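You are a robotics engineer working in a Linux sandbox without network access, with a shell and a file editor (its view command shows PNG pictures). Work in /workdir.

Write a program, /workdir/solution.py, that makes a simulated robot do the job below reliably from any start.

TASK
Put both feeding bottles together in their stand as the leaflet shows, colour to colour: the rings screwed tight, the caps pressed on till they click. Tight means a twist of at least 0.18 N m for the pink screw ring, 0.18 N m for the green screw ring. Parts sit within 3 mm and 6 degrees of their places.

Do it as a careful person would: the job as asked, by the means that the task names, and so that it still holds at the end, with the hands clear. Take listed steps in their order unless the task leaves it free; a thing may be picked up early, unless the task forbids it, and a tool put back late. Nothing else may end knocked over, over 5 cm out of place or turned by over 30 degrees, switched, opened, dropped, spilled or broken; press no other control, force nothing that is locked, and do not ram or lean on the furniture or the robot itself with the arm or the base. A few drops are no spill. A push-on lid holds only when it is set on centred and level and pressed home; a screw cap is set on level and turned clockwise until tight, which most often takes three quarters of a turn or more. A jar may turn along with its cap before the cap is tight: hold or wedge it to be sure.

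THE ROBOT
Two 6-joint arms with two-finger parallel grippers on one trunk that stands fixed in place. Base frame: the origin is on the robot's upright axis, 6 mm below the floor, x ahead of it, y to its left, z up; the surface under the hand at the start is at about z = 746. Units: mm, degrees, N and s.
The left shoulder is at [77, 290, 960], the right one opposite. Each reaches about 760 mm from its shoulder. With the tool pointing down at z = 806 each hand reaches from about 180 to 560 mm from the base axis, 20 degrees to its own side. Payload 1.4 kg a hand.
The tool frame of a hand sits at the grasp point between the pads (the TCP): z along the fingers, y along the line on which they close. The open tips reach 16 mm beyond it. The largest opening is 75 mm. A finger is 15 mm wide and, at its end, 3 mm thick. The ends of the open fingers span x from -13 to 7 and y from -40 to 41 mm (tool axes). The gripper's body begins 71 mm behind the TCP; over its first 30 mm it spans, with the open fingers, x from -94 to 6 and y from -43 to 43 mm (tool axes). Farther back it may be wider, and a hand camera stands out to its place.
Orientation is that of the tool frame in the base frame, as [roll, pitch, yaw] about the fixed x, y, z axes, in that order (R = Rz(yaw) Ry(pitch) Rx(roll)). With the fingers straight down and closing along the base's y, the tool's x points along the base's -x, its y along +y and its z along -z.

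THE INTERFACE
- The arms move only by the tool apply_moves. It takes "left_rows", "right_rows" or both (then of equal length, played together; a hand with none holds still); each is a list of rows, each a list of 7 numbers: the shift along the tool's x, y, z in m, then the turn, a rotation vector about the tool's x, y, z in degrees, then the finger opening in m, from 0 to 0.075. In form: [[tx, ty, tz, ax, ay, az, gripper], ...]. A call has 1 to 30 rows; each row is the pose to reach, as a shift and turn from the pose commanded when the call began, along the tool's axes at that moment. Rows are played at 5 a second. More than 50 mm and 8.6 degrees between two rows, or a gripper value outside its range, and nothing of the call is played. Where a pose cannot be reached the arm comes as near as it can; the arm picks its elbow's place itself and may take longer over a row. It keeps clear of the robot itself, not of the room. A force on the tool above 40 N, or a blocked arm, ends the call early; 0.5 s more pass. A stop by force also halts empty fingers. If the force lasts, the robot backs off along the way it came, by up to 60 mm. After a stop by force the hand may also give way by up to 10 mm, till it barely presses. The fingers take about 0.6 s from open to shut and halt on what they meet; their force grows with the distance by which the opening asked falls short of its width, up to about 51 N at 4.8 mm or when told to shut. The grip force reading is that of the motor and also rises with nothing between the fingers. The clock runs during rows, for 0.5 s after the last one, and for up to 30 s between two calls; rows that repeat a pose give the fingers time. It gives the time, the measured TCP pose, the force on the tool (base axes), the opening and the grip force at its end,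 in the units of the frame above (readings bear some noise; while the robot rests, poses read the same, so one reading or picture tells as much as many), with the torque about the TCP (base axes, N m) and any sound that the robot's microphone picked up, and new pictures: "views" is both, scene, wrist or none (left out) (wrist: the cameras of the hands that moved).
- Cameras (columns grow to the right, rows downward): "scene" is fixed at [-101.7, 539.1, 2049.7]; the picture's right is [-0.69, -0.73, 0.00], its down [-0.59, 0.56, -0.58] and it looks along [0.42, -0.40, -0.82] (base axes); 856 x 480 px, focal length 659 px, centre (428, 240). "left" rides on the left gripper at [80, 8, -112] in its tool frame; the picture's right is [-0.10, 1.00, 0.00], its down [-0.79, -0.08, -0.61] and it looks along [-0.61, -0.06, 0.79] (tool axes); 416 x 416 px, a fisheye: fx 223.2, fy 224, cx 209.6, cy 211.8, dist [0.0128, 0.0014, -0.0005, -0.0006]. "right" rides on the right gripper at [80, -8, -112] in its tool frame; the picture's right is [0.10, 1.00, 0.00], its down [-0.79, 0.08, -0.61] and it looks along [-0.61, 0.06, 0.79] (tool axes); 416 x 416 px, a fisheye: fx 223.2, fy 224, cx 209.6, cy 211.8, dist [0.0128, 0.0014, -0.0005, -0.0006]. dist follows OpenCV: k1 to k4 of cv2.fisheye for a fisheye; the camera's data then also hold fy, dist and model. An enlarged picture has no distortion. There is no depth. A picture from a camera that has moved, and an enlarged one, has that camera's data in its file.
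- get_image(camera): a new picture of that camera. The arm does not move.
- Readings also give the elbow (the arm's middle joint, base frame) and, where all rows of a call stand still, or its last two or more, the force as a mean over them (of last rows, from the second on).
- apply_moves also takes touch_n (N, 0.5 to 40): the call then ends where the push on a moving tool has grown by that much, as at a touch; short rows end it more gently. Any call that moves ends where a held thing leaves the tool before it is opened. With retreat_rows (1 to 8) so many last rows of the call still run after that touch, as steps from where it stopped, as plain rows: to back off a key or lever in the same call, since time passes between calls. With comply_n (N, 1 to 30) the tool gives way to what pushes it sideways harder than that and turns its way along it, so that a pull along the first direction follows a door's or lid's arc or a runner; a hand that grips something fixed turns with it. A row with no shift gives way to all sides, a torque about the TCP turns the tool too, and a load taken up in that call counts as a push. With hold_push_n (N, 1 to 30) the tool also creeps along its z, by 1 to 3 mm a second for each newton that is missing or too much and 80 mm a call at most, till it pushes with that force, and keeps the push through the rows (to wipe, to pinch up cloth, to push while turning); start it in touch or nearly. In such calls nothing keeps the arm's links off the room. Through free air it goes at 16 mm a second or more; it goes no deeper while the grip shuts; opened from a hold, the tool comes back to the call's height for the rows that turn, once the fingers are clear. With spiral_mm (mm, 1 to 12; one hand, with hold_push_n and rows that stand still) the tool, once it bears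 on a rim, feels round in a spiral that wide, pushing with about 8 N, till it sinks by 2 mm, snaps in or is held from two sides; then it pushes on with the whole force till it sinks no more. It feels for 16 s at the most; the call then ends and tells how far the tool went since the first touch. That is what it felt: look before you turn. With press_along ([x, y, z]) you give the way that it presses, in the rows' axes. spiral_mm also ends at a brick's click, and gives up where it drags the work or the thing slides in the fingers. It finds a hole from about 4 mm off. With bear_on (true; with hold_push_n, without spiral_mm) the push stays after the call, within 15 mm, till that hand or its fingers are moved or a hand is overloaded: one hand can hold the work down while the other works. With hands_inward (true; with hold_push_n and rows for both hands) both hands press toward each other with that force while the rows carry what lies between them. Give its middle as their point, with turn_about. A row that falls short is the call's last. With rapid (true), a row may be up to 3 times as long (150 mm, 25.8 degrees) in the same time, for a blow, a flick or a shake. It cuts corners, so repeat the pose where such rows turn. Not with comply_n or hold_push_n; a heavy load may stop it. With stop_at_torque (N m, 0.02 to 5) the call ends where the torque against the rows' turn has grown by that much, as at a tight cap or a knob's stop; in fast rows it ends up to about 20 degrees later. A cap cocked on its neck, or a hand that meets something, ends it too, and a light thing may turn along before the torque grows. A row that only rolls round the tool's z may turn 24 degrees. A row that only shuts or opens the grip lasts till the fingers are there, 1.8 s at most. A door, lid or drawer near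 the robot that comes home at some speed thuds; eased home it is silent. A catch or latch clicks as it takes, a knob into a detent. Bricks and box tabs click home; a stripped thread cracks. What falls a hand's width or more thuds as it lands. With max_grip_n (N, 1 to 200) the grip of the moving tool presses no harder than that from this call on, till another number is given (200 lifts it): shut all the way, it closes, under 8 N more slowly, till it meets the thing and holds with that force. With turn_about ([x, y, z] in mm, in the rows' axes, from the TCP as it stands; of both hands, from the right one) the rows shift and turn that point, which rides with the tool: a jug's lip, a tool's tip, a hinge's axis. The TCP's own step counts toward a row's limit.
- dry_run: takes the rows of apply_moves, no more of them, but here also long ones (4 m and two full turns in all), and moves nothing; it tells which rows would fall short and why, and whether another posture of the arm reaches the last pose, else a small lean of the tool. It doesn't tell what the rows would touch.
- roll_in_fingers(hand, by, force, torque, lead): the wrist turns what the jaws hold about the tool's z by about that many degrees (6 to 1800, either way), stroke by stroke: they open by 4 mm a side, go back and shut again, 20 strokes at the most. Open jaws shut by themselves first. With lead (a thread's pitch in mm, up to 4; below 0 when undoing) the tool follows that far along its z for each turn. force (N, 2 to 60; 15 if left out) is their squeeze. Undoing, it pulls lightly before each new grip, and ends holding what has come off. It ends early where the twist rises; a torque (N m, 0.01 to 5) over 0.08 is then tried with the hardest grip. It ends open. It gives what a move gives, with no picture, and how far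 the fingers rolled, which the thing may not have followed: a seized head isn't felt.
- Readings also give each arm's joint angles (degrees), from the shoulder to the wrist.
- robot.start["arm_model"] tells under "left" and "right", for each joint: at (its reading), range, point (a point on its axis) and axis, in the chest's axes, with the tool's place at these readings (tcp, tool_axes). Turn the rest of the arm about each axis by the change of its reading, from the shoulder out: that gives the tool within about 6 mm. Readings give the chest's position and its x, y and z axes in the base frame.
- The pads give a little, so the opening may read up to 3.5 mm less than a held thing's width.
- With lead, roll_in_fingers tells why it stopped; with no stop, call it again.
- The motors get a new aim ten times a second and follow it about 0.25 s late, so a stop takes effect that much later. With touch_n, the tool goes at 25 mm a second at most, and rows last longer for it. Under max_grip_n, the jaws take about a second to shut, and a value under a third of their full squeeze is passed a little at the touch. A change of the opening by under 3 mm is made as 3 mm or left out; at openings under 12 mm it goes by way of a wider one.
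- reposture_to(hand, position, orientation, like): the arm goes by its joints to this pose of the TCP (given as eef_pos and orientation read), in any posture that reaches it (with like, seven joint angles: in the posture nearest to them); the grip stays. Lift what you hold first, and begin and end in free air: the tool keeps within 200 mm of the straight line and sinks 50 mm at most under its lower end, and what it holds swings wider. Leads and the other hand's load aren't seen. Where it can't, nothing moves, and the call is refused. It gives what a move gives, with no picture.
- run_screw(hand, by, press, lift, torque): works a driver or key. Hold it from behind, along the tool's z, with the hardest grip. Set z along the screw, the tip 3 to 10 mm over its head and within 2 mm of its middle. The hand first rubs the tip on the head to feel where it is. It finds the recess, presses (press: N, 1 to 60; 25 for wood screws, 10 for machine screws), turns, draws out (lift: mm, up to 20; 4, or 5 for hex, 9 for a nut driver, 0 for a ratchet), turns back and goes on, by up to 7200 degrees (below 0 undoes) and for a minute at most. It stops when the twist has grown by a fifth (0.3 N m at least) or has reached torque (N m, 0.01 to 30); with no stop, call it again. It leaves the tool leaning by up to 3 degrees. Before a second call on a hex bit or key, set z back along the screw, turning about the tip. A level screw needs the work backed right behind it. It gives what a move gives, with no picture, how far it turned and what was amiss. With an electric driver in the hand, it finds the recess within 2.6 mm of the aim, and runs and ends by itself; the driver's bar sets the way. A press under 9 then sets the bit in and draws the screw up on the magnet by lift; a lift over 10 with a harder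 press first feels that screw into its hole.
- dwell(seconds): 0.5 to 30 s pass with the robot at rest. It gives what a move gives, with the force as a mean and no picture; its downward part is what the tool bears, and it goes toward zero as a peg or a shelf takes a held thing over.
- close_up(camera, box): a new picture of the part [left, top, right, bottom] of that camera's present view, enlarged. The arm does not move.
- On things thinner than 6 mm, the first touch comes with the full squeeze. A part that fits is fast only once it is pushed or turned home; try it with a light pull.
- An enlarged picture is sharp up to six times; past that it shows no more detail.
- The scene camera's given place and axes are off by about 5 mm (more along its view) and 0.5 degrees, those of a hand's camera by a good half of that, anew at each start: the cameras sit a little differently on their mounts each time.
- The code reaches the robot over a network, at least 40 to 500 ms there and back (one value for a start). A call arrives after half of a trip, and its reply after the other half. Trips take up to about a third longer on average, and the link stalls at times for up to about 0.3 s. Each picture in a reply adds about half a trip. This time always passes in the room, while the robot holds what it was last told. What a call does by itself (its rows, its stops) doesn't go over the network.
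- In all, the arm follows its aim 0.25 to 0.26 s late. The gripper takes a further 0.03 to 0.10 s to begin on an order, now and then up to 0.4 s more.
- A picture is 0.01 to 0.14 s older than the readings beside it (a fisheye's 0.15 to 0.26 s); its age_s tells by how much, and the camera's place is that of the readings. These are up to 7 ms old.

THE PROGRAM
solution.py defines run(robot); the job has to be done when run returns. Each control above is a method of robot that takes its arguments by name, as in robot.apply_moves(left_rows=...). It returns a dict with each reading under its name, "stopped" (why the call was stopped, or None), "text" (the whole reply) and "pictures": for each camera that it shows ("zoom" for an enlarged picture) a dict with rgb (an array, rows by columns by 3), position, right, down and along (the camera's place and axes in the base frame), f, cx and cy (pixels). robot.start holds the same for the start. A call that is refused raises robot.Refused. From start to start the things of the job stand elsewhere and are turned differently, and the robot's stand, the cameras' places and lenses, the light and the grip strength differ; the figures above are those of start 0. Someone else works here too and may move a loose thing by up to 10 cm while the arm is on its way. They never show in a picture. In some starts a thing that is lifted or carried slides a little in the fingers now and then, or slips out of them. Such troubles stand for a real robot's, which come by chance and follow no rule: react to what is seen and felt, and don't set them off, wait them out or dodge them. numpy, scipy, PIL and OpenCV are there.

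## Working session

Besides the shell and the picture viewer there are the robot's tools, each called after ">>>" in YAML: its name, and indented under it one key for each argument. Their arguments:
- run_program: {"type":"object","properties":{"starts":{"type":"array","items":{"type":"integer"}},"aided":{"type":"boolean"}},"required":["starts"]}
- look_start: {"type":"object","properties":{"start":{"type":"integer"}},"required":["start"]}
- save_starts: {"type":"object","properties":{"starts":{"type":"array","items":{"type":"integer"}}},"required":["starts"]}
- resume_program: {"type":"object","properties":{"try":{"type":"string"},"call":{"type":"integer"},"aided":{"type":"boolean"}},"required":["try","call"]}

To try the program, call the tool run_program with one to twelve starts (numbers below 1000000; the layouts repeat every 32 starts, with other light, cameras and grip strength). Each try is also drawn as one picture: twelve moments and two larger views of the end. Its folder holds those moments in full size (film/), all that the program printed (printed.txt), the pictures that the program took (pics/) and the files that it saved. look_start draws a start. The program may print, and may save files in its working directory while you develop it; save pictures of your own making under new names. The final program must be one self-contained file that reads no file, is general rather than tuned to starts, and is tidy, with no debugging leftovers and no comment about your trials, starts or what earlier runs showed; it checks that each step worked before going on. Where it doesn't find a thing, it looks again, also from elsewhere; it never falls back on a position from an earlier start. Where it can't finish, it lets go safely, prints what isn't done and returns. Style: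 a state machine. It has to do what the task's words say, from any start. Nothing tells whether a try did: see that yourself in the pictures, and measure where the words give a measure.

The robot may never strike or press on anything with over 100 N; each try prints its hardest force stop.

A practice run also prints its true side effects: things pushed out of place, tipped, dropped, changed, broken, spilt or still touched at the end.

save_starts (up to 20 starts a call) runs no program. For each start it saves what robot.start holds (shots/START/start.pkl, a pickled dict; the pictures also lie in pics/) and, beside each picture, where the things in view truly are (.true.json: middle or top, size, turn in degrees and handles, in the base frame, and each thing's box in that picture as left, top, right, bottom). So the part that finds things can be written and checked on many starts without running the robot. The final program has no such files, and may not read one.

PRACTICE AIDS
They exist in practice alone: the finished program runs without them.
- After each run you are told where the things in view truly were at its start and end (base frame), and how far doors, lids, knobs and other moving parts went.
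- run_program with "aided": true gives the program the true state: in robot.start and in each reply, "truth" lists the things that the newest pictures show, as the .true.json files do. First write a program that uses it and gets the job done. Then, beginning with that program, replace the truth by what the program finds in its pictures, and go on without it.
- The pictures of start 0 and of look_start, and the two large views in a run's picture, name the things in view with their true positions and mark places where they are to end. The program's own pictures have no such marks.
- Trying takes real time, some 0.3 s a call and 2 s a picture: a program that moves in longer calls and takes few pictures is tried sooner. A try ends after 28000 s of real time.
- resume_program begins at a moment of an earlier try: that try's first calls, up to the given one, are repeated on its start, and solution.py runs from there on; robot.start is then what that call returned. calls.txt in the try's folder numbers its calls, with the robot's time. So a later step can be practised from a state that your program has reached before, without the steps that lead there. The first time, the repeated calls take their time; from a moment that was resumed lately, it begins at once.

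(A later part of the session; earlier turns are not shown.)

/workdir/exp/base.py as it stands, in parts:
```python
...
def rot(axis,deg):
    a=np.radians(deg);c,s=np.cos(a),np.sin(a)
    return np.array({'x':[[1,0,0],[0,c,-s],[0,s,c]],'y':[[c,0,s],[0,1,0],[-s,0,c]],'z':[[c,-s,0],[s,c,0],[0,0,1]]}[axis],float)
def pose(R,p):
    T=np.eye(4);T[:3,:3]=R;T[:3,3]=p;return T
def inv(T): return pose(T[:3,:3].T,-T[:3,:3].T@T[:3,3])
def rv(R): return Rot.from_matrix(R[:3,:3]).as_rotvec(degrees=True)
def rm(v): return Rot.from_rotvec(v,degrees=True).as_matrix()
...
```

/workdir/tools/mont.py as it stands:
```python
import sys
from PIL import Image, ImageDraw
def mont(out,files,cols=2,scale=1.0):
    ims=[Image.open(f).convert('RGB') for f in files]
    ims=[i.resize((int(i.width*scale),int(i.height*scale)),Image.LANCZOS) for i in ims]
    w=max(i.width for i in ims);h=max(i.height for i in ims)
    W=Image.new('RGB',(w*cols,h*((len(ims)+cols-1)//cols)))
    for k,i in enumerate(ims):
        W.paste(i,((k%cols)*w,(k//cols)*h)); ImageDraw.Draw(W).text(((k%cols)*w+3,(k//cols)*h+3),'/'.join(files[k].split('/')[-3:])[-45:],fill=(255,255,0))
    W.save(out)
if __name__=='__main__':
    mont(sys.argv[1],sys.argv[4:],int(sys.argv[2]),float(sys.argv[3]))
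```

View /workdir/view/a.png

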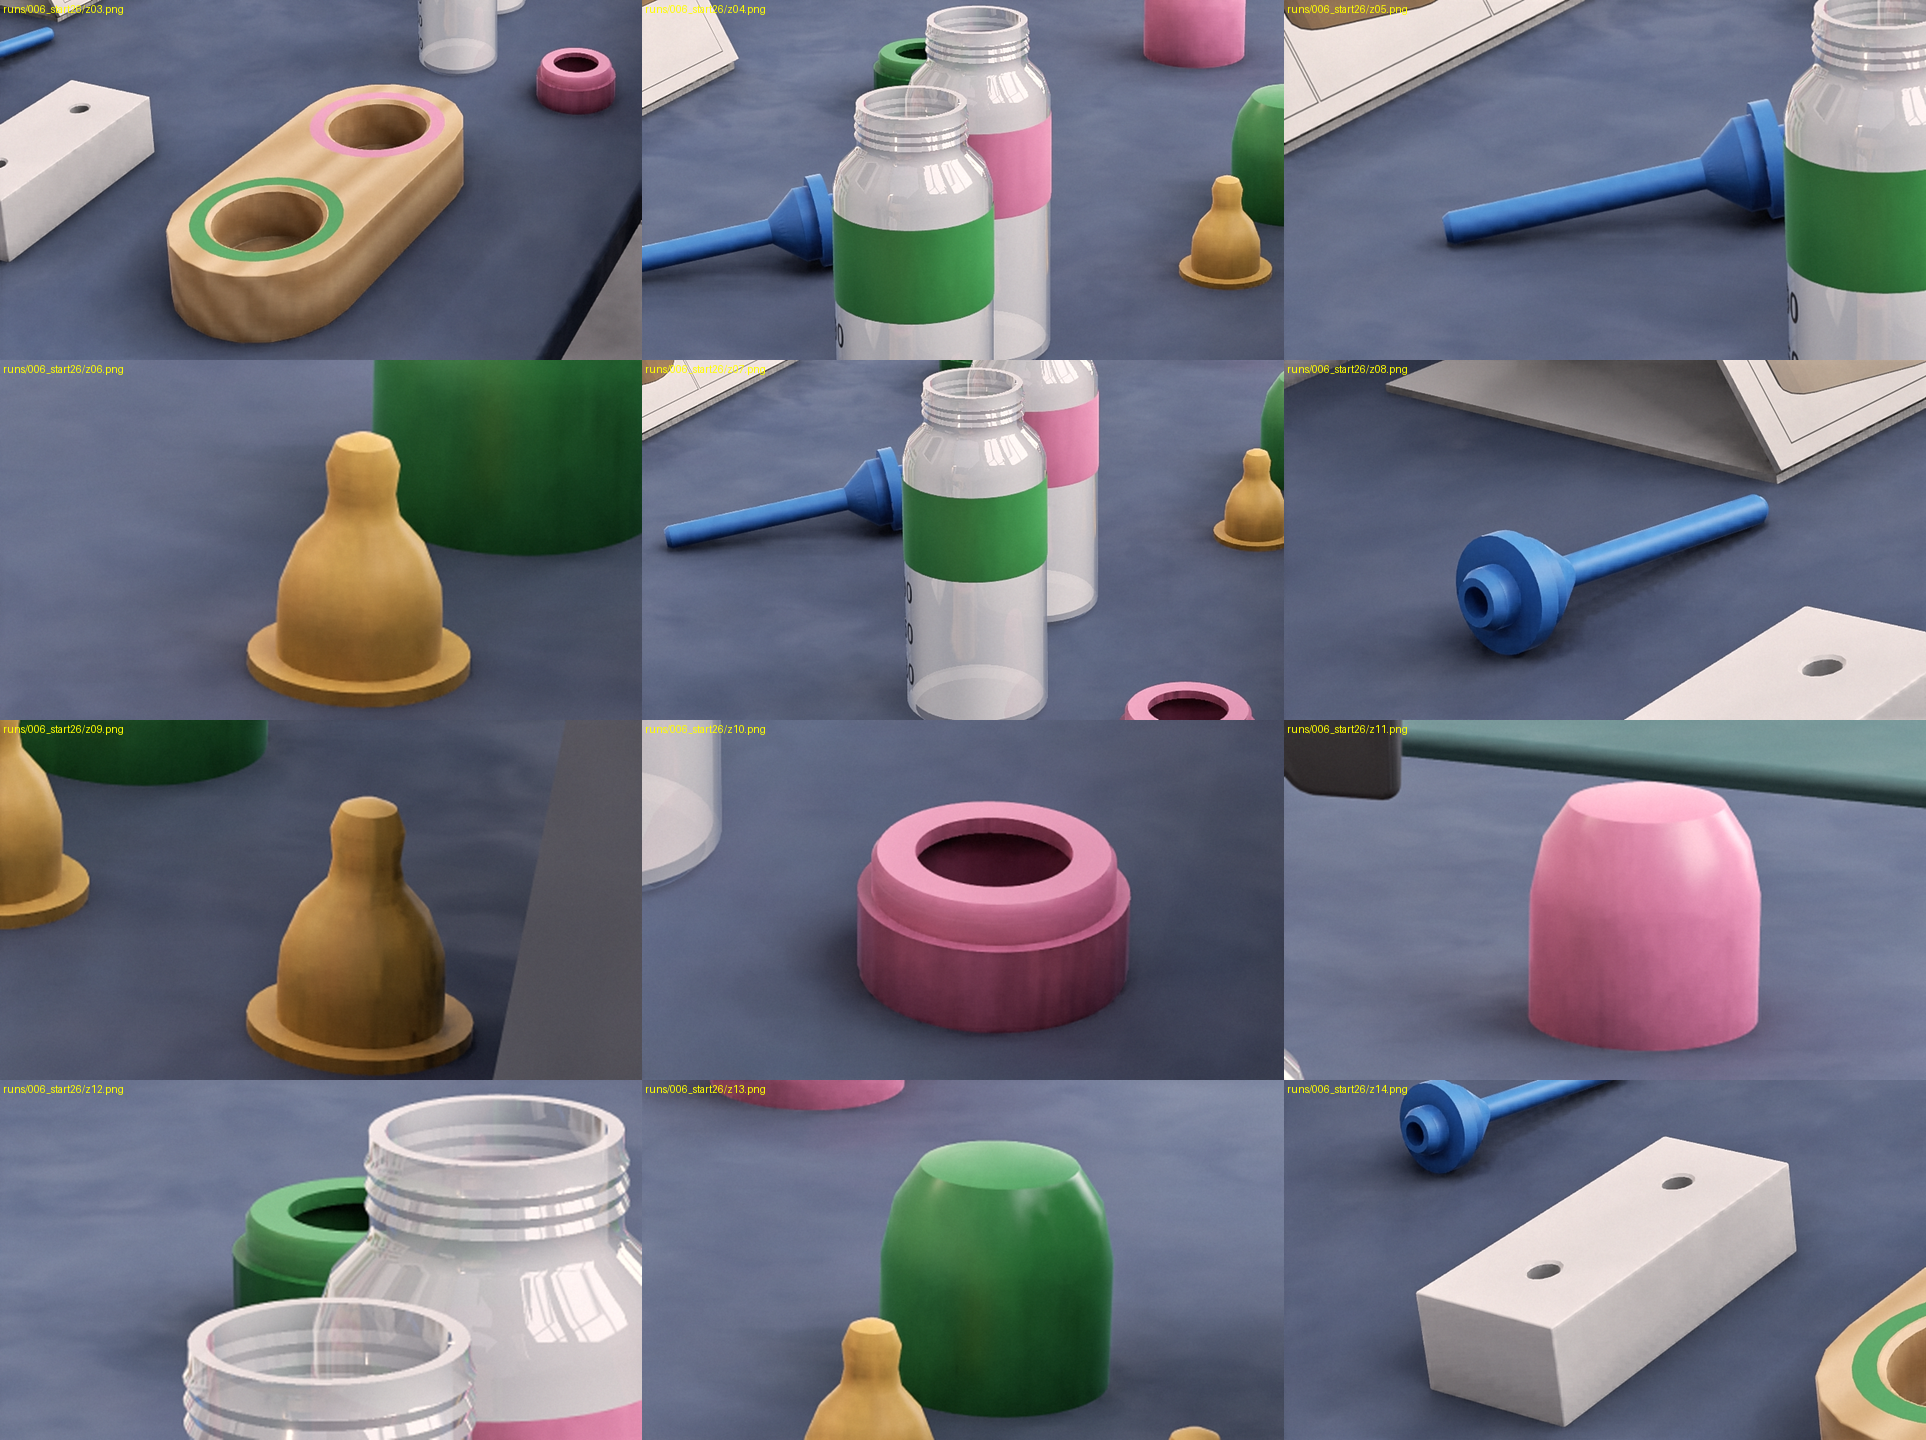

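```bash
cd /workdir; cat > tools/proffit.py <<'E'
import sys;sys.path.insert(0,'exp')
from base import *
from scipy.ndimage import map_coordinates, gaussian_filter1d
import glob
# (r,z,crease) counter-clockwise from bottom centre
P={
'teat':[(0,0,0),(18,0,0),(18,2.5,0),(13.2,2.5,0),(13.2,12,0),(12.6,17,0),(10,22.5,0),(5.2,28,0),(5.3,31,0),(6,35,0),(4.4,39,0),(0,40,0)],
'ring':[(19,0,0),(24.4,0,0),(24.4,15.5,0),(22,15.5,0),(22,21.5,0),(20.7,23.5,0),(14,23.5,1),(14,21,0),(19,21,0),(19,0,0)],
'cap':[(0,0,0),(25,0,0),(25,28,0),(22.5,42,0),(17,50,0),(0,50,0)],
'tube':[(0,0,0),(4,0,0),(5,2,0),(5,80,0),(14,92,0),(15,98,0),(18,98,0),(18,104,0),(8.5,104,0),(8.5,109,0),(6.5,112,0),(0,112,0)],
'bottle':[(0,0,0),(24.5,0,0),(26,2,0),(26,55,1),(26,87,1),(26,98,0),(23.5,105,0),(17.5,112,0),(18,114,0),(18,126,0),(15.5,126,1),(15.5,110,0),(0,110,0)],
'hole':[(0,0,0),(37,0,0),(37,36,1),(30,36,1),(29,36,0),(27,34,1),(27,6,1),(0,6,0)]}
def samples(prof,c,n=72):
    r,z,cr=prof.T;dr,dz=np.diff(r),np.diff(z);nr,nz=dz,-dr
    rho=np.hypot(c[0],c[1]);pc=np.arctan2(c[1],c[0]);out=[]
    a=np.linspace(-np.pi,np.pi,n,endpoint=False)
    face=nr[:,None]*(rho*np.cos(a)-r[:-1,None])+(nz*(c[2]-z[:-1]))[:,None]>0
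    for i in range(1,len(r)-1):
        convex=dr[i-1]*dz[i]-dz[i-1]*dr[i]>0
        m=(face[i-1]!=face[i])&convex | (face[i-1]&face[i]&(cr[i]>0))
        out+=[(i,pc+t,0) for t in a[m][::max(1,int(15/r[i]))]]
    for i in range(len(dr)):
        if nr[i]>0.01:
            k=(r[i]-nz[i]*(c[2]-z[i])/nr[i])/rho
            if abs(k)<1:
                m=max(1,int(np.hypot(dr[i],dz[i])/1.2))
                out+=[(i+(j+.5)/m,pc+s*np.arccos(k),1) for j in range(m) for s in(1,-1)]
    S=np.array(out);X,_=pts(prof,S);d=c-X;d/=np.linalg.norm(d,axis=1)[:,None];vis=np.ones(len(S),bool)
    poly=prof[:,:2].astype(np.float32)
    for k in range(len(S)):
        for t in np.arange(1,70,1.0):
            y=X[k]+t*d[k]
            if cv2.pointPolygonTest(poly,(float(np.hypot(y[0],y[1])),float(y[2])),True)>0.05: vis[k]=False;break
    return S[vis]
def pts(prof,S):
    i=S[:,0].astype(int);f=(S[:,0]-i)[:,None];j=np.minimum(i+1,len(prof)-1);rz=prof[i,:2]*(1-f)+prof[j,:2]*f;d=prof[j,:2]-prof[i,:2]
    c,s=np.cos(S[:,1]),np.sin(S[:,1])
    T=np.where(S[:,2:3]>0,np.c_[d[:,0]*c,d[:,0]*s,d[:,1]],np.c_[-s,c,0*c]);T/=np.linalg.norm(T,axis=1)[:,None]
    return np.c_[rz[:,0]*c,rz[:,0]*s,rz[:,1]],T
def proj(pic,T,X):
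    Y=(X@T[:3,:3].T+T[:3,3]-pic['position'])@np.array([pic['right'],pic['down'],pic['along']]).T
    return Y[:,:2]/Y[:,2:]*pic['f']+[pic['cx']-.5,pic['cy']-.5]
def search(img,u,n,R):
    t=np.arange(-R-4,R+4.1,.5);G=u[:,None]+n[:,None]*t[:,None]
    V=cv2.remap(img,G[...,0].astype(np.float32),G[...,1].astype(np.float32),cv2.INTER_LINEAR,borderMode=cv2.BORDER_REPLICATE)
    g=np.linalg.norm(gaussian_filter1d(V,2,axis=1,order=1),axis=2);g[:,:8]=0;g[:,-8:]=0
    k=(g*np.exp(-.5*(t/R)**2)).argmax(1);i=np.arange(len(u));a,b,c=g[i,k-1],g[i,k],g[i,k+1]
    return u+n*(t[k]+np.clip(.25*(a-c)/(a-2*b+c-1e-9),-.5,.5))[:,None],(b>0.8)&(u>3).all(1)&(u<[img.shape[1]-3,img.shape[0]-3]).all(1)
def up(T,d): return T@pose(rm([d[3],d[4],0]),d[:3])
views={k:[] for k in P}
for run in glob.glob('runs/006*'):
    log=pickle.load(open(run+'/log.pkl','rb'));tr=log[2][2]['truth'];tr=tr['things'] if isinstance(tr,dict) else tr
    for n,k,r in log[3:]:
        pic=r['pictures']['zoom'];t=min(tr,key=lambda t:np.linalg.norm(proj(pic,np.eye(4),np.array([t['centre']]))-[428,240]))
        kind=t['name'].split()[-1]
        if kind=='block':continue
        c=np.array(t['centre'])
        if kind=='stand':
            for s in(1,-1): views['hole'].append([pic,pose(np.eye(3),c+rot('z',t['yaw'])@[52*s,0,-18])])
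        elif kind=='tube':
            im=pic['rgb'].astype(float);m=(im[...,2]-im[...,0])/(im[...,2]+20);best=None
            for a in range(0,360,3):
                R=rot('z',a)@rot('y',82);T=pose(R,c-R[:,2]*56);X=np.array([(rr*np.cos(b),rr*np.sin(b),zz) for rr,zz in((3,5),(3,40),(15,100),(12,95)) for b in np.arange(0,6.2,.5)]);u=proj(pic,T,X)
                sc=map_coordinates(m,u.T[::-1],order=0).sum()
                if best is None or sc>best[0]:best=(sc,T)
            views[kind].append([pic,best[1]])
        else: views[kind].append([pic,pose(np.eye(3),c-[0,0,t['size'][2]/2])])
pickle.dump(views,open('/tmp/views.pkl','wb'))
FIX={'teat':[(1,0),(1,1),(11,1)],'ring':[(1,0),(1,1),(5,1),(6,1)],'cap':[(1,0),(1,1),(2,0),(4,1),(5,1)],'tube':[(1,1),(6,0),(7,0),(10,1)],'bottle':[(1,1),(2,0),(5,0),(9,1),(10,1)],'hole':[(2,1),(3,1),(4,1)]}
for kind in sys.argv[1:]:
    prof=np.array(P[kind],float);p0=prof.copy();V=views[kind];m=prof[:,:2].size;T0=[v[1].copy() for v in V]
    for it,R in enumerate([60,60,40,40,25,25,15,15,8,8,5,5,3,3]):
        A=[];b=[];ov=[]
        for vi,v in enumerate(V):
            pic,T=v;S=samples(prof,(inv(T)@np.r_[pic['position'],1])[:3])
            if kind=='hole': S=S[(S[:,0]>=2)&(S[:,2]==0)]
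            X,D=pts(prof,S);u=proj(pic,T,X);n=proj(pic,T,X+D*.1)-u;n=np.c_[n[:,1],-n[:,0]]/np.linalg.norm(n,axis=1)[:,None]
            lab=cv2.cvtColor(cv2.GaussianBlur(pic['rgb'],(0,0),.8).astype(np.float32)/255,cv2.COLOR_RGB2Lab)
            e,ok=search(lab,u,n,R);res=((e-u)*n).sum(1);w=ok/np.sqrt(1+(res/(R/4))**2)**2
            if it>7 and np.mean(ok&(abs(res)<R/2))<0.5: w=w*.02
            J=np.zeros((len(u),m+5*len(V)))
            for j in range(5): J[:,m+5*vi+j]=((proj(pic,up(T,np.eye(5)[j]*.01),X)-u)*n).sum(1)/.01
            if it>5:
              for j in range(m):
                q=prof.copy();q[j//2,j%2]+=.01;J[:,j]=((proj(pic,T,pts(q,S)[0])-u)*n).sum(1)/.01
            A.append(J*w[:,None]);b.append(res*w)
            D0=inv(T)@T0[vi];pw=np.array([.3,.3,.3,3,3])*max(1,R/5)*(np.array([1,1,1,.2,1]) if kind=='tube' else 1);Z=np.zeros((5,J.shape[1]));Z[:,m+5*vi:m+5*vi+5]=np.diag(pw);A.append(Z);b.append(pw*np.r_[D0[:3,3],rv(D0)[:2]])
            im=pic['rgb'][...,::-1].copy()
            for x,o in zip(u,w): cv2.circle(im,tuple(np.int32(x*16)),16,(0,255,255) if o>.5 else (0,0,255),-1,16,4)
            ov.append(im[:,128:728])
        pw=np.full((len(prof),2),.7)
        for i,j in FIX[kind]: pw[i,j]=100
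        pw[prof[:,0]==0,0]=100
        Z=np.zeros((m,m+5*len(V)));Z[:,:m]=np.diag(pw.ravel());A.append(Z);b.append((pw*(p0-prof)[:,:2]).ravel())
        d=np.linalg.lstsq(np.vstack(A),np.concatenate(b),rcond=None)[0];prof[:,:2]+=d[:m].reshape(-1,2)
        for vi,v in enumerate(V): v[1]=up(v[1],d[m+5*vi:m+5*vi+5])
    print(kind,[tuple(float(a) for a in x) for x in prof[:,:2].round(2)]);print([ (v[1][:3,3]-t[:3,3]).round(1).tolist() for v,t in zip(V,T0)])
    if kind=='hole': print([np.linalg.norm(V[i][1][:3,3]-V[i+1][1][:3,3]) for i in (0,2)])
    cv2.imwrite(f'view/p_{kind}.png',np.hstack(ov))
E
time python3 tools/proffit.py teat ring cap tube bottle hole; python3 tools/mont.py view/a.png 1 0.7 view/p_{teat,ring,cap,tube,bottle,hole}.png
```

```text
teat [(0.0, 0.0), (18.0, 0.0), (18.27, 0.19), (13.6, 2.51), (13.27, 11.63), (10.6, 18.65), (8.47, 21.24), (5.39, 27.28), (5.84, 30.99), (6.02, 32.85), (4.52, 36.61), (-2.66, 40.0)]
[[-5.8, -2.1, 0.5], [-6.0, -1.3, 0.9], [-0.0, 0.0, -0.0], [7.5, 3.0, 1.1]]
ring [(19.0, 0.0), (24.4, 0.0), (24.7, 15.88), (22.06, 15.5), (22.17, 22.05), (21.14, 23.5), (14.18, 23.5), (14.31, 20.34), (19.0, 21.0), (19.0, 0.0)]
[[-4.2, -2.9, -2.1], [-0.0, 0.0, -0.1], [0.0, -0.0, 0.0], [-0.0, 0.0, -0.0]]
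cap [(0.0, 0.0), (25.0, 0.0), (25.0, 28.03), (22.4, 40.5), (15.24, 50.0), (-0.0, 50.0)]
[[-7.9, 1.3, -0.3], [-6.2, -1.0, -1.1], [9.0, 3.8, -0.7], [0.0, -0.0, 0.0]]
tube [(0.0, 0.0), (2.92, -0.0), (5.02, 4.63), (5.0, 82.42), (14.13, 93.72), (15.17, 97.96), (18.0, 98.04), (18.0, 104.27), (9.51, 104.0), (9.52, 109.08), (7.74, 112.0), (0.0, 112.0)]
[[0.9, -4.2, -0.1], [-8.9, 1.5, -1.3], [-1.1, 4.7, 1.7], [0.0, 0.0, -0.0]]
bottle [(0.0, 0.0), (23.5, 0.0), (26.0, 2.44), (26.15, 59.23), (26.49, 87.7), (26.0, 97.46), (23.72, 104.05), (17.5, 110.76), (18.73, 115.77), (17.41, 126.0), (17.08, 126.0), (15.5, 110.0), (-0.0, 110.0)]
[[-4.9, -0.4, -1.5], [-4.6, -0.3, -1.8], [-0.0, 0.0, -0.0], [7.9, 3.2, -0.1]]
hole [(0.0, 0.0), (37.0, 0.0), (36.85, 36.0), (29.52, 36.0), (29.2, 36.0), (26.82, 33.72), (25.31, 3.59), (-0.0, 6.0)]
[[-2.8, 0.3, -2.0], [-0.0, -0.0, 0.0], [-0.0, -0.0, 0.0], [-0.0, -0.0, -0.0]]
[np.float64(103.77622065495835), np.float64(103.992035485313)]
real	0m18.560s
user	0m27.598s
sys	0m0.164s
```

View /workdir/view/a.png

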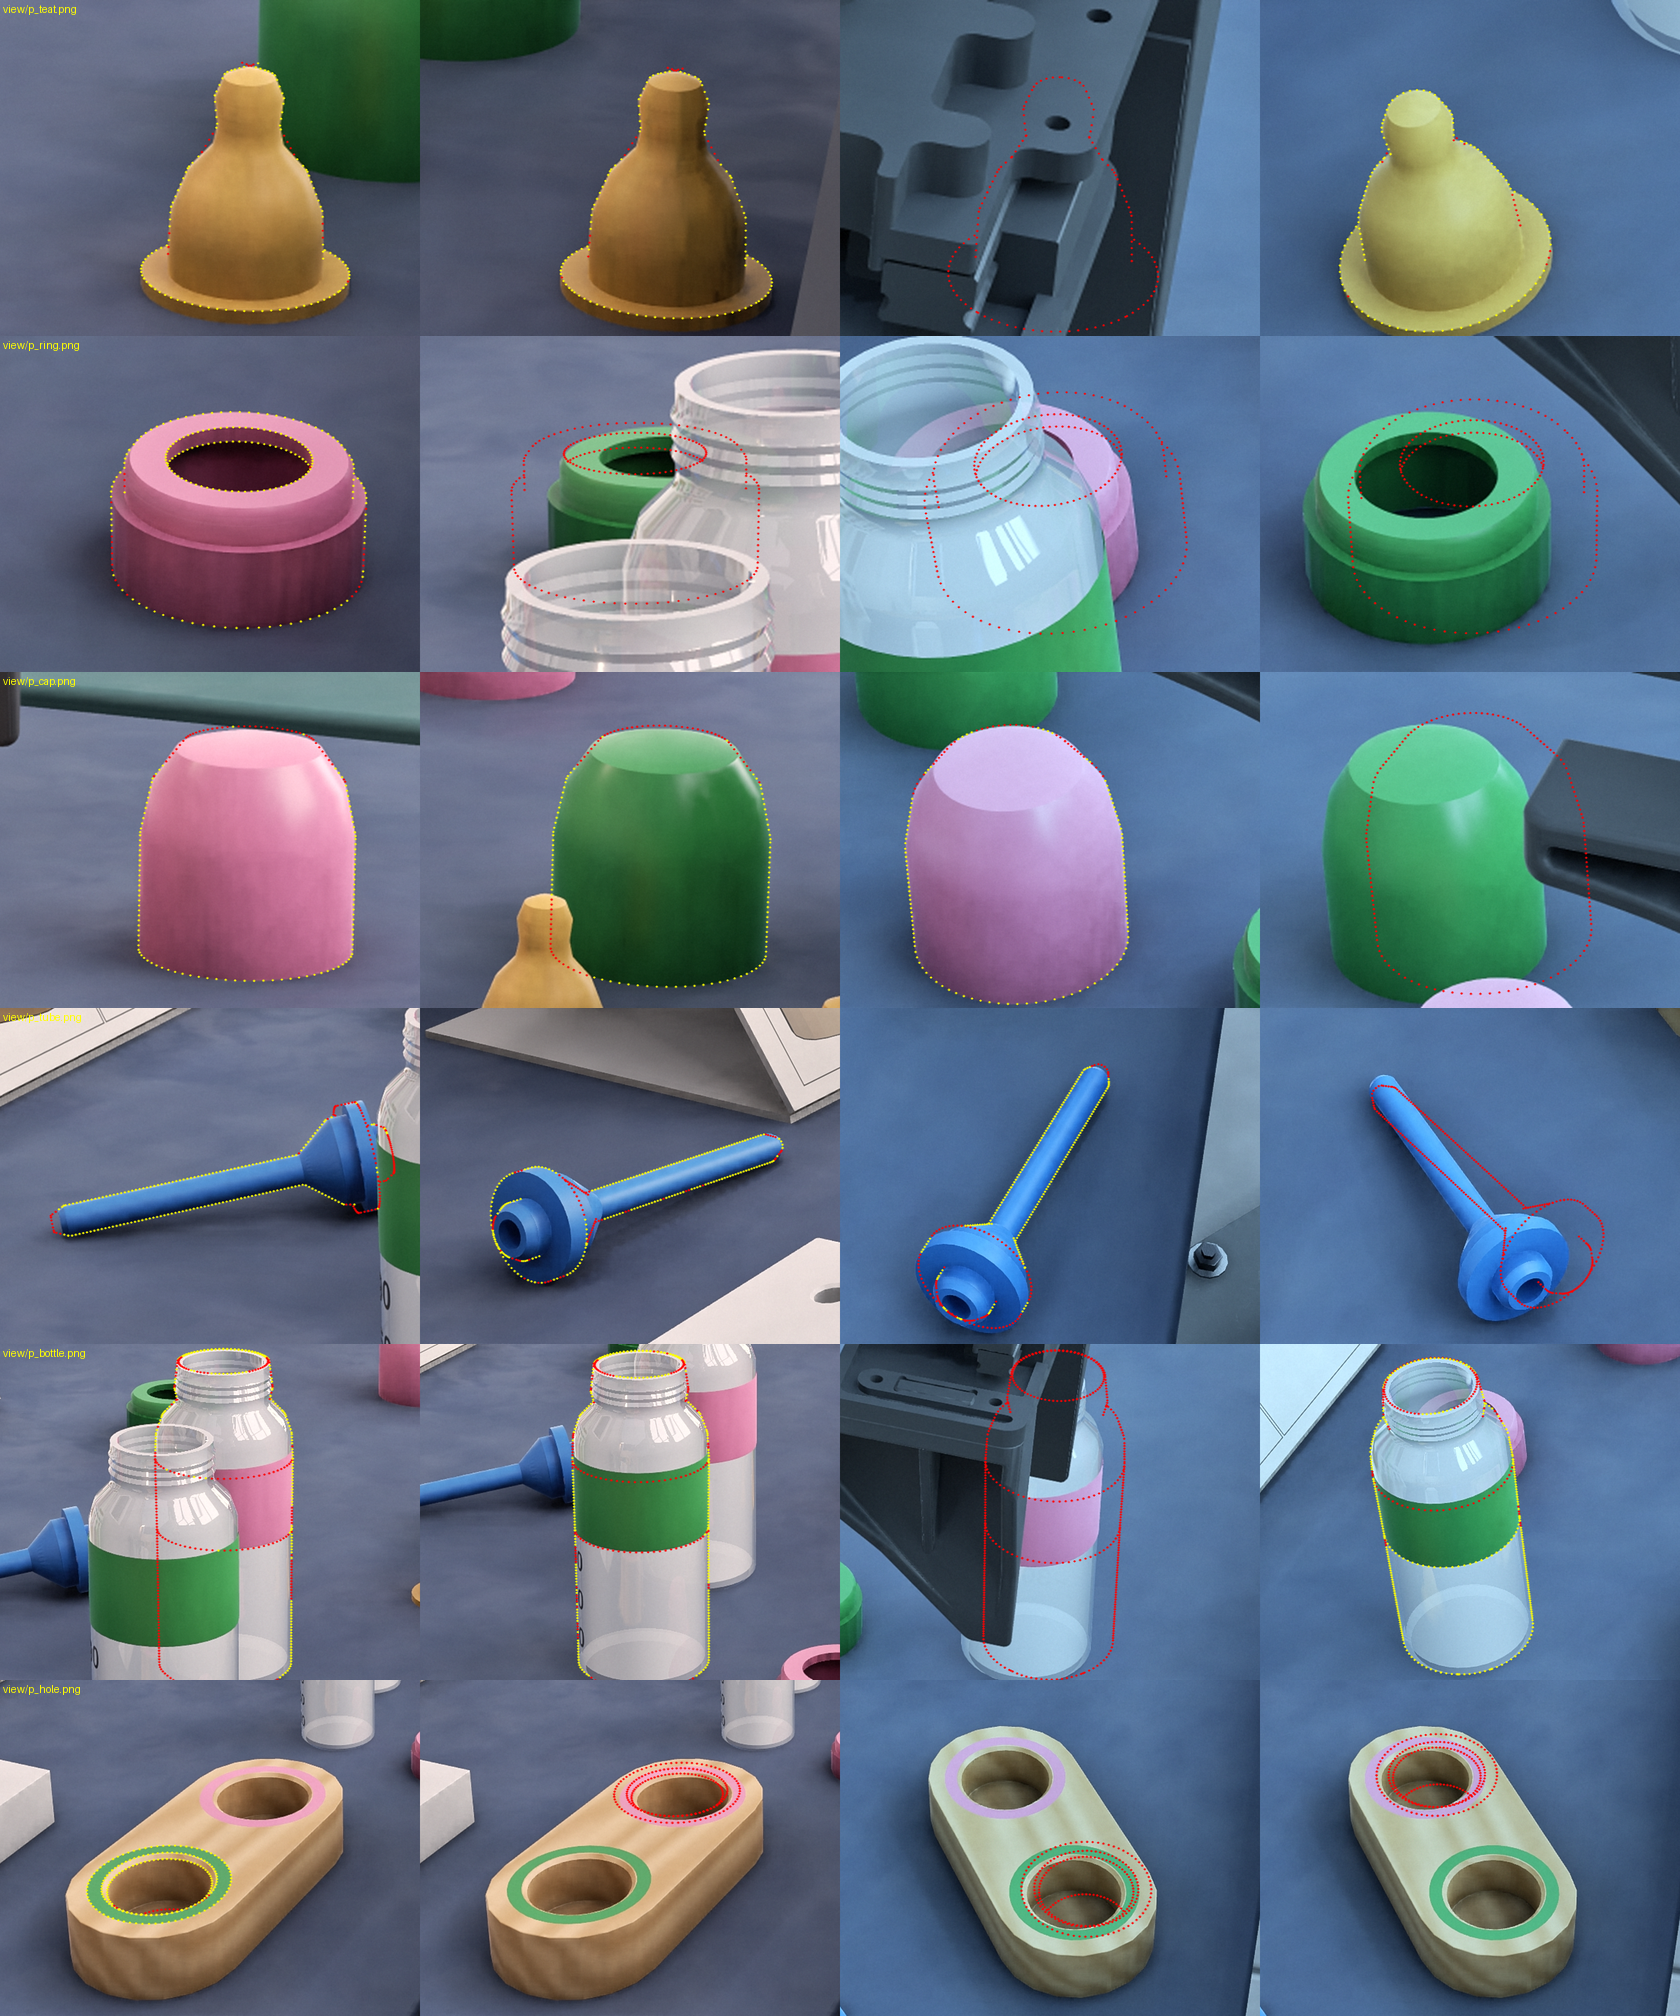

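```bash
cd /workdir; cat > tools/colstat.py <<'E'
import json,pickle,numpy as np,cv2
names=['pink teat cap','pink screw ring','pink feeding bottle','green teat cap','green screw ring','green feeding bottle','amber teat','blue vent tube','beech bottle stand','white draining block']
H={(n,c):np.zeros((300,300)) for n in names for c in (0,1)}
tabs=[]
for s in range(32):
    d=pickle.load(open(f'shots/{s}/start.pkl','rb'))
    for c in ('scene','left','right'):
        im=cv2.GaussianBlur(d['pictures'][c]['rgb'].astype(np.float32),(0,0),.7)+6;L=np.log(im);uv=np.dstack([L[...,0]-L[...,1],L[...,2]-L[...,1]])
        m=(uv[...,0]<-.02)&(uv[...,1]>.2)&(uv[...,1]<.6)&(im[...,1]>40)
        t=np.median(uv[m],0)
        for _ in range(5): k=(np.linalg.norm(uv-t,axis=2)<.1)&(im[...,1]>30);t=np.median(uv[k],0)
        g=np.median(uv[370:410,180:240].reshape(-1,2),0)
        tabs.append([c!='scene',*t,np.median(im[k][:,1]),*g])
        for th in json.load(open(f'shots/{s}/pics/000_{c}.true.json'))['things']:
            if th['name'] in names:
                b=th['box'];x=(uv[b[1]:b[3],b[0]:b[2]]-t+[-.2,.33]).reshape(-1,2)
                H[th['name'],int(c!='scene')]+=np.histogram2d(x[:,1],x[:,0],300,[[-1.5,1.5]]*2)[0]
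tabs=np.array(tabs);np.set_printoptions(precision=2,suppress=True)
for k in(0,1): x=tabs[tabs[:,0]==k,1:];print(x.mean(0),x.min(0),x.max(0))
rows=[]
for half in (names[:5],names[5:]):
  for c in(0,1):
    r=[]
    for n in half:
        h=np.log1p(H[n,c]);h=cv2.applyColorMap((h/h.max()*255).astype(np.uint8),cv2.COLORMAP_INFERNO)
        for k in range(0,300,50): h[k]=np.maximum(h[k],70+60*(k==150));h[:,k]=np.maximum(h[:,k],70+60*(k==150))
        cv2.putText(h,n+(' hand' if c else ''),(3,15),0,.5,(255,255,255));r.append(h)
    rows.append(np.hstack(r))
cv2.imwrite('view/a.png',np.vstack(rows))
E
python3 tools/colstat.py
```

```text
Traceback (most recent call last):
  File "/workdir/tools/colstat.py", line 16, in <module>
    b=th['box'];x=(uv[b[1]:b[3],b[0]:b[2]]-t+[-.2,.33]).reshape(-1,2)
      ~~^^^^^^^
KeyError: 'box'
```

View /workdir/view/a.png

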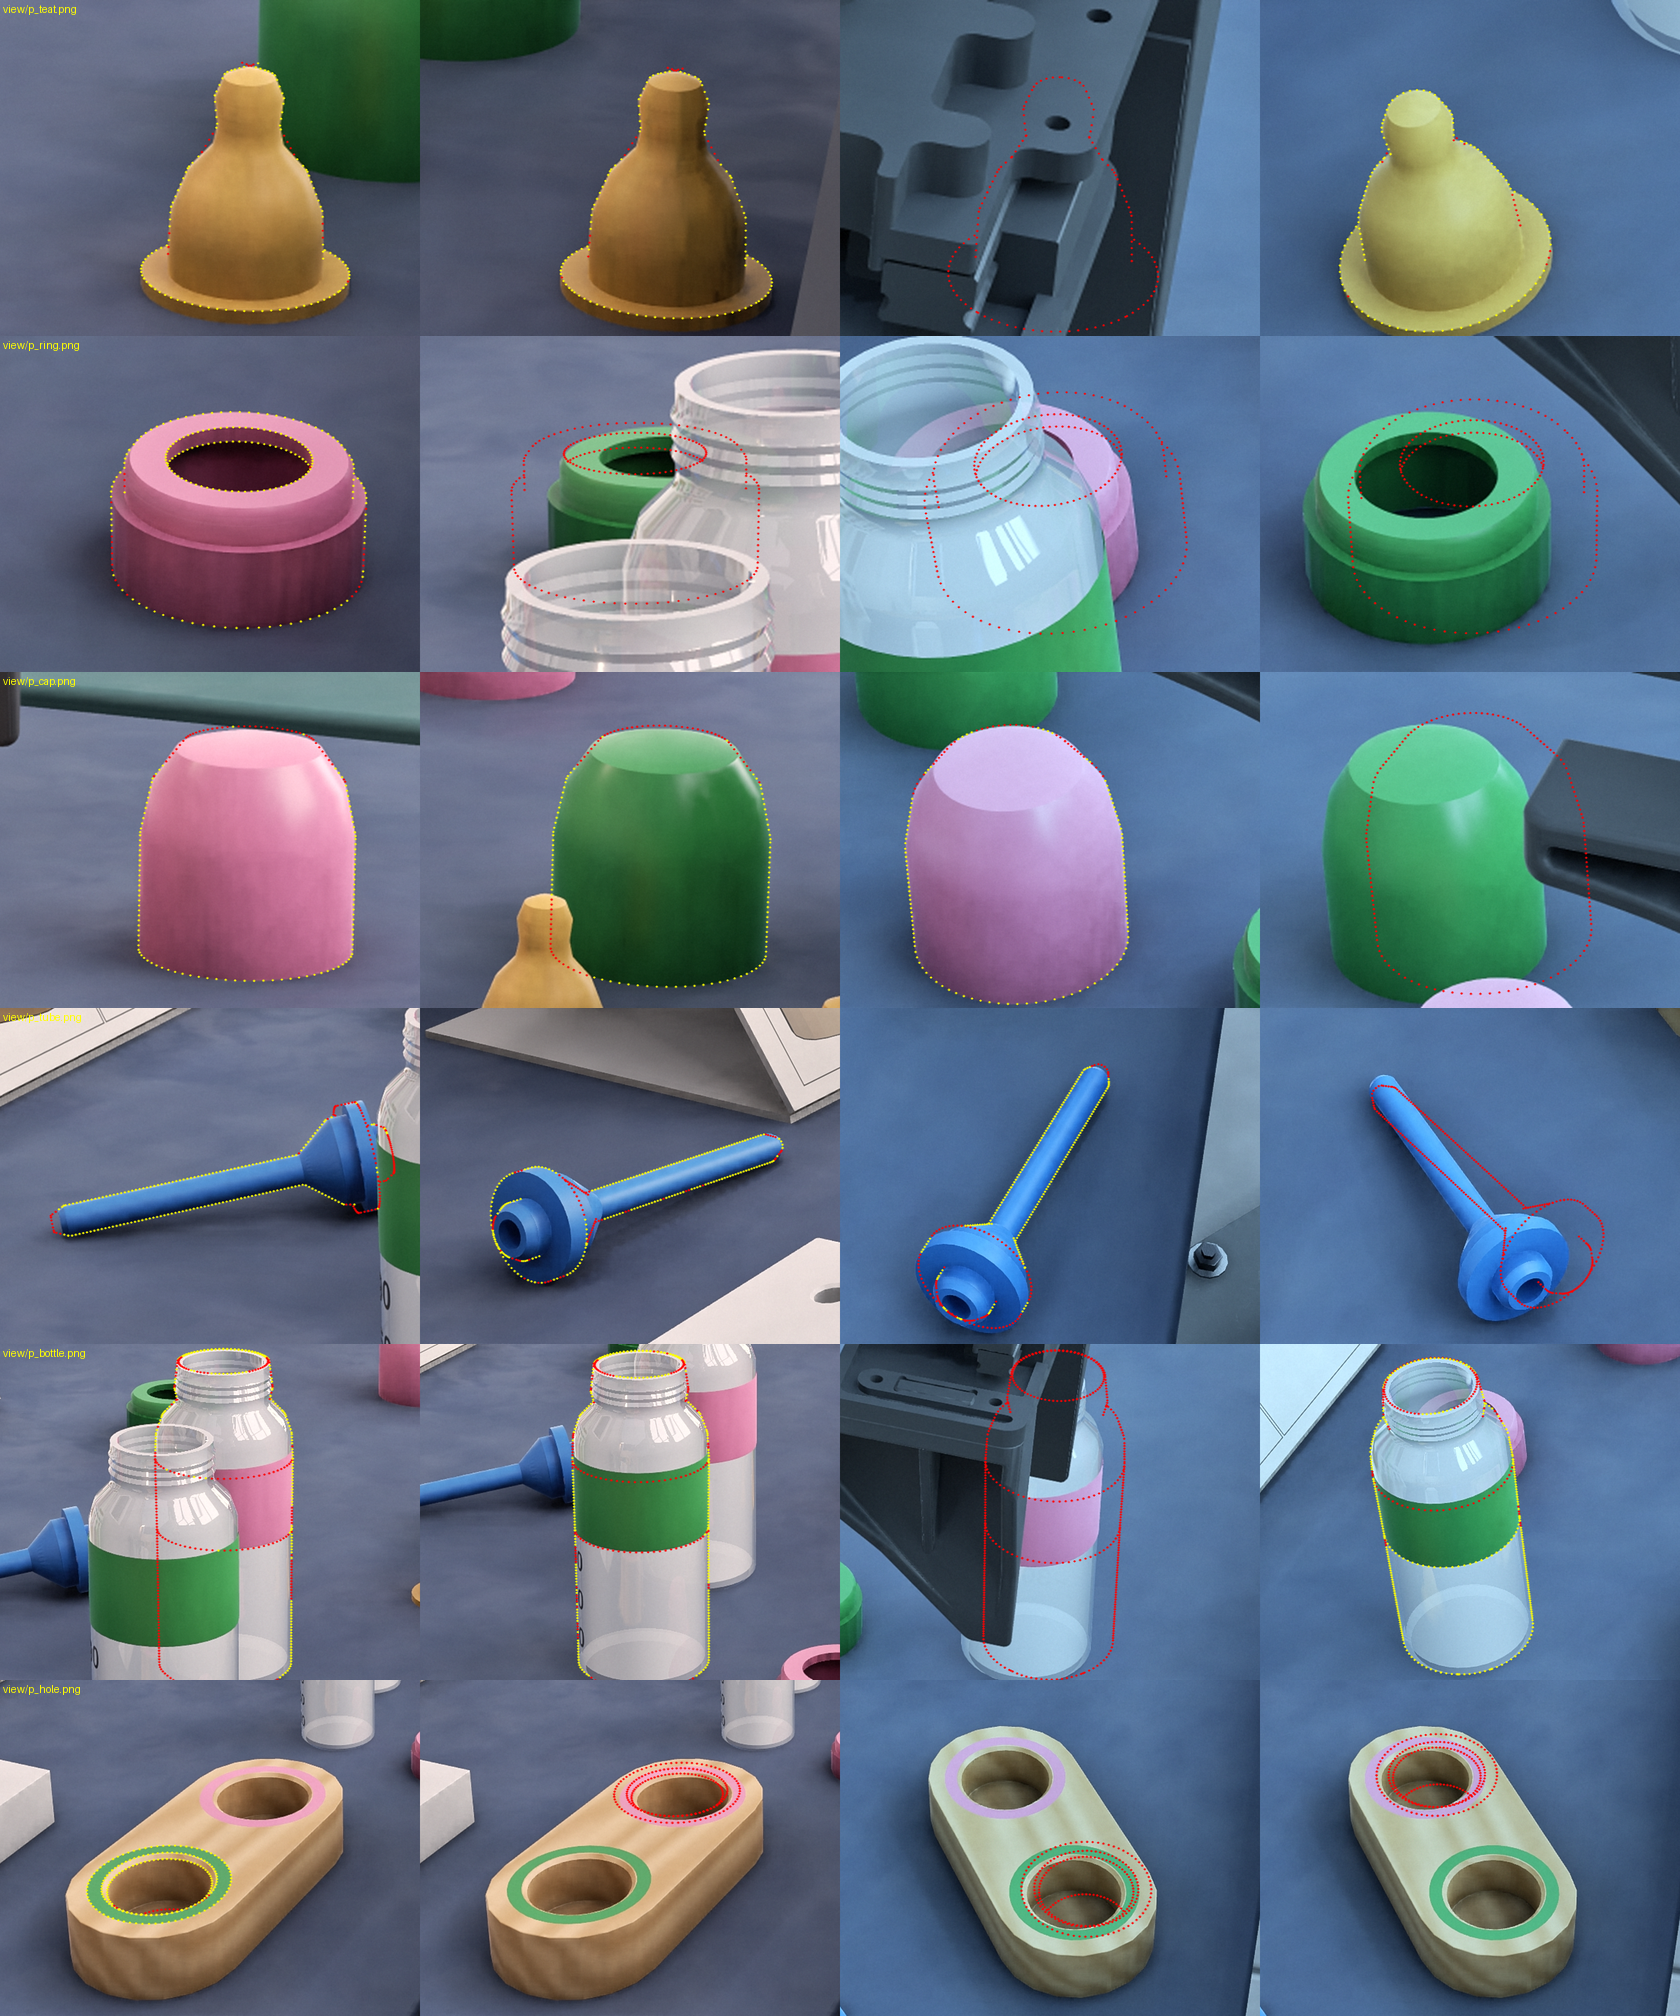

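```bash
cd /workdir; rm -f view/a.png; sed -i "s/if th\['name'\] in names:/if th['name'] in names and 'box' in th:/" tools/colstat.py; python3 tools/colstat.py
```

```text
[-0.17  0.24 96.1  -0.09  0.14] [-0.35  0.18 74.46 -0.33 -0.22] [ -0.08   0.36 120.28   0.17   0.32]
[-0.15  0.23 94.53 -0.06  0.07] [-0.22  0.11 68.43 -0.13 -0.02] [ -0.02   0.28 128.22   0.03   0.12]
```

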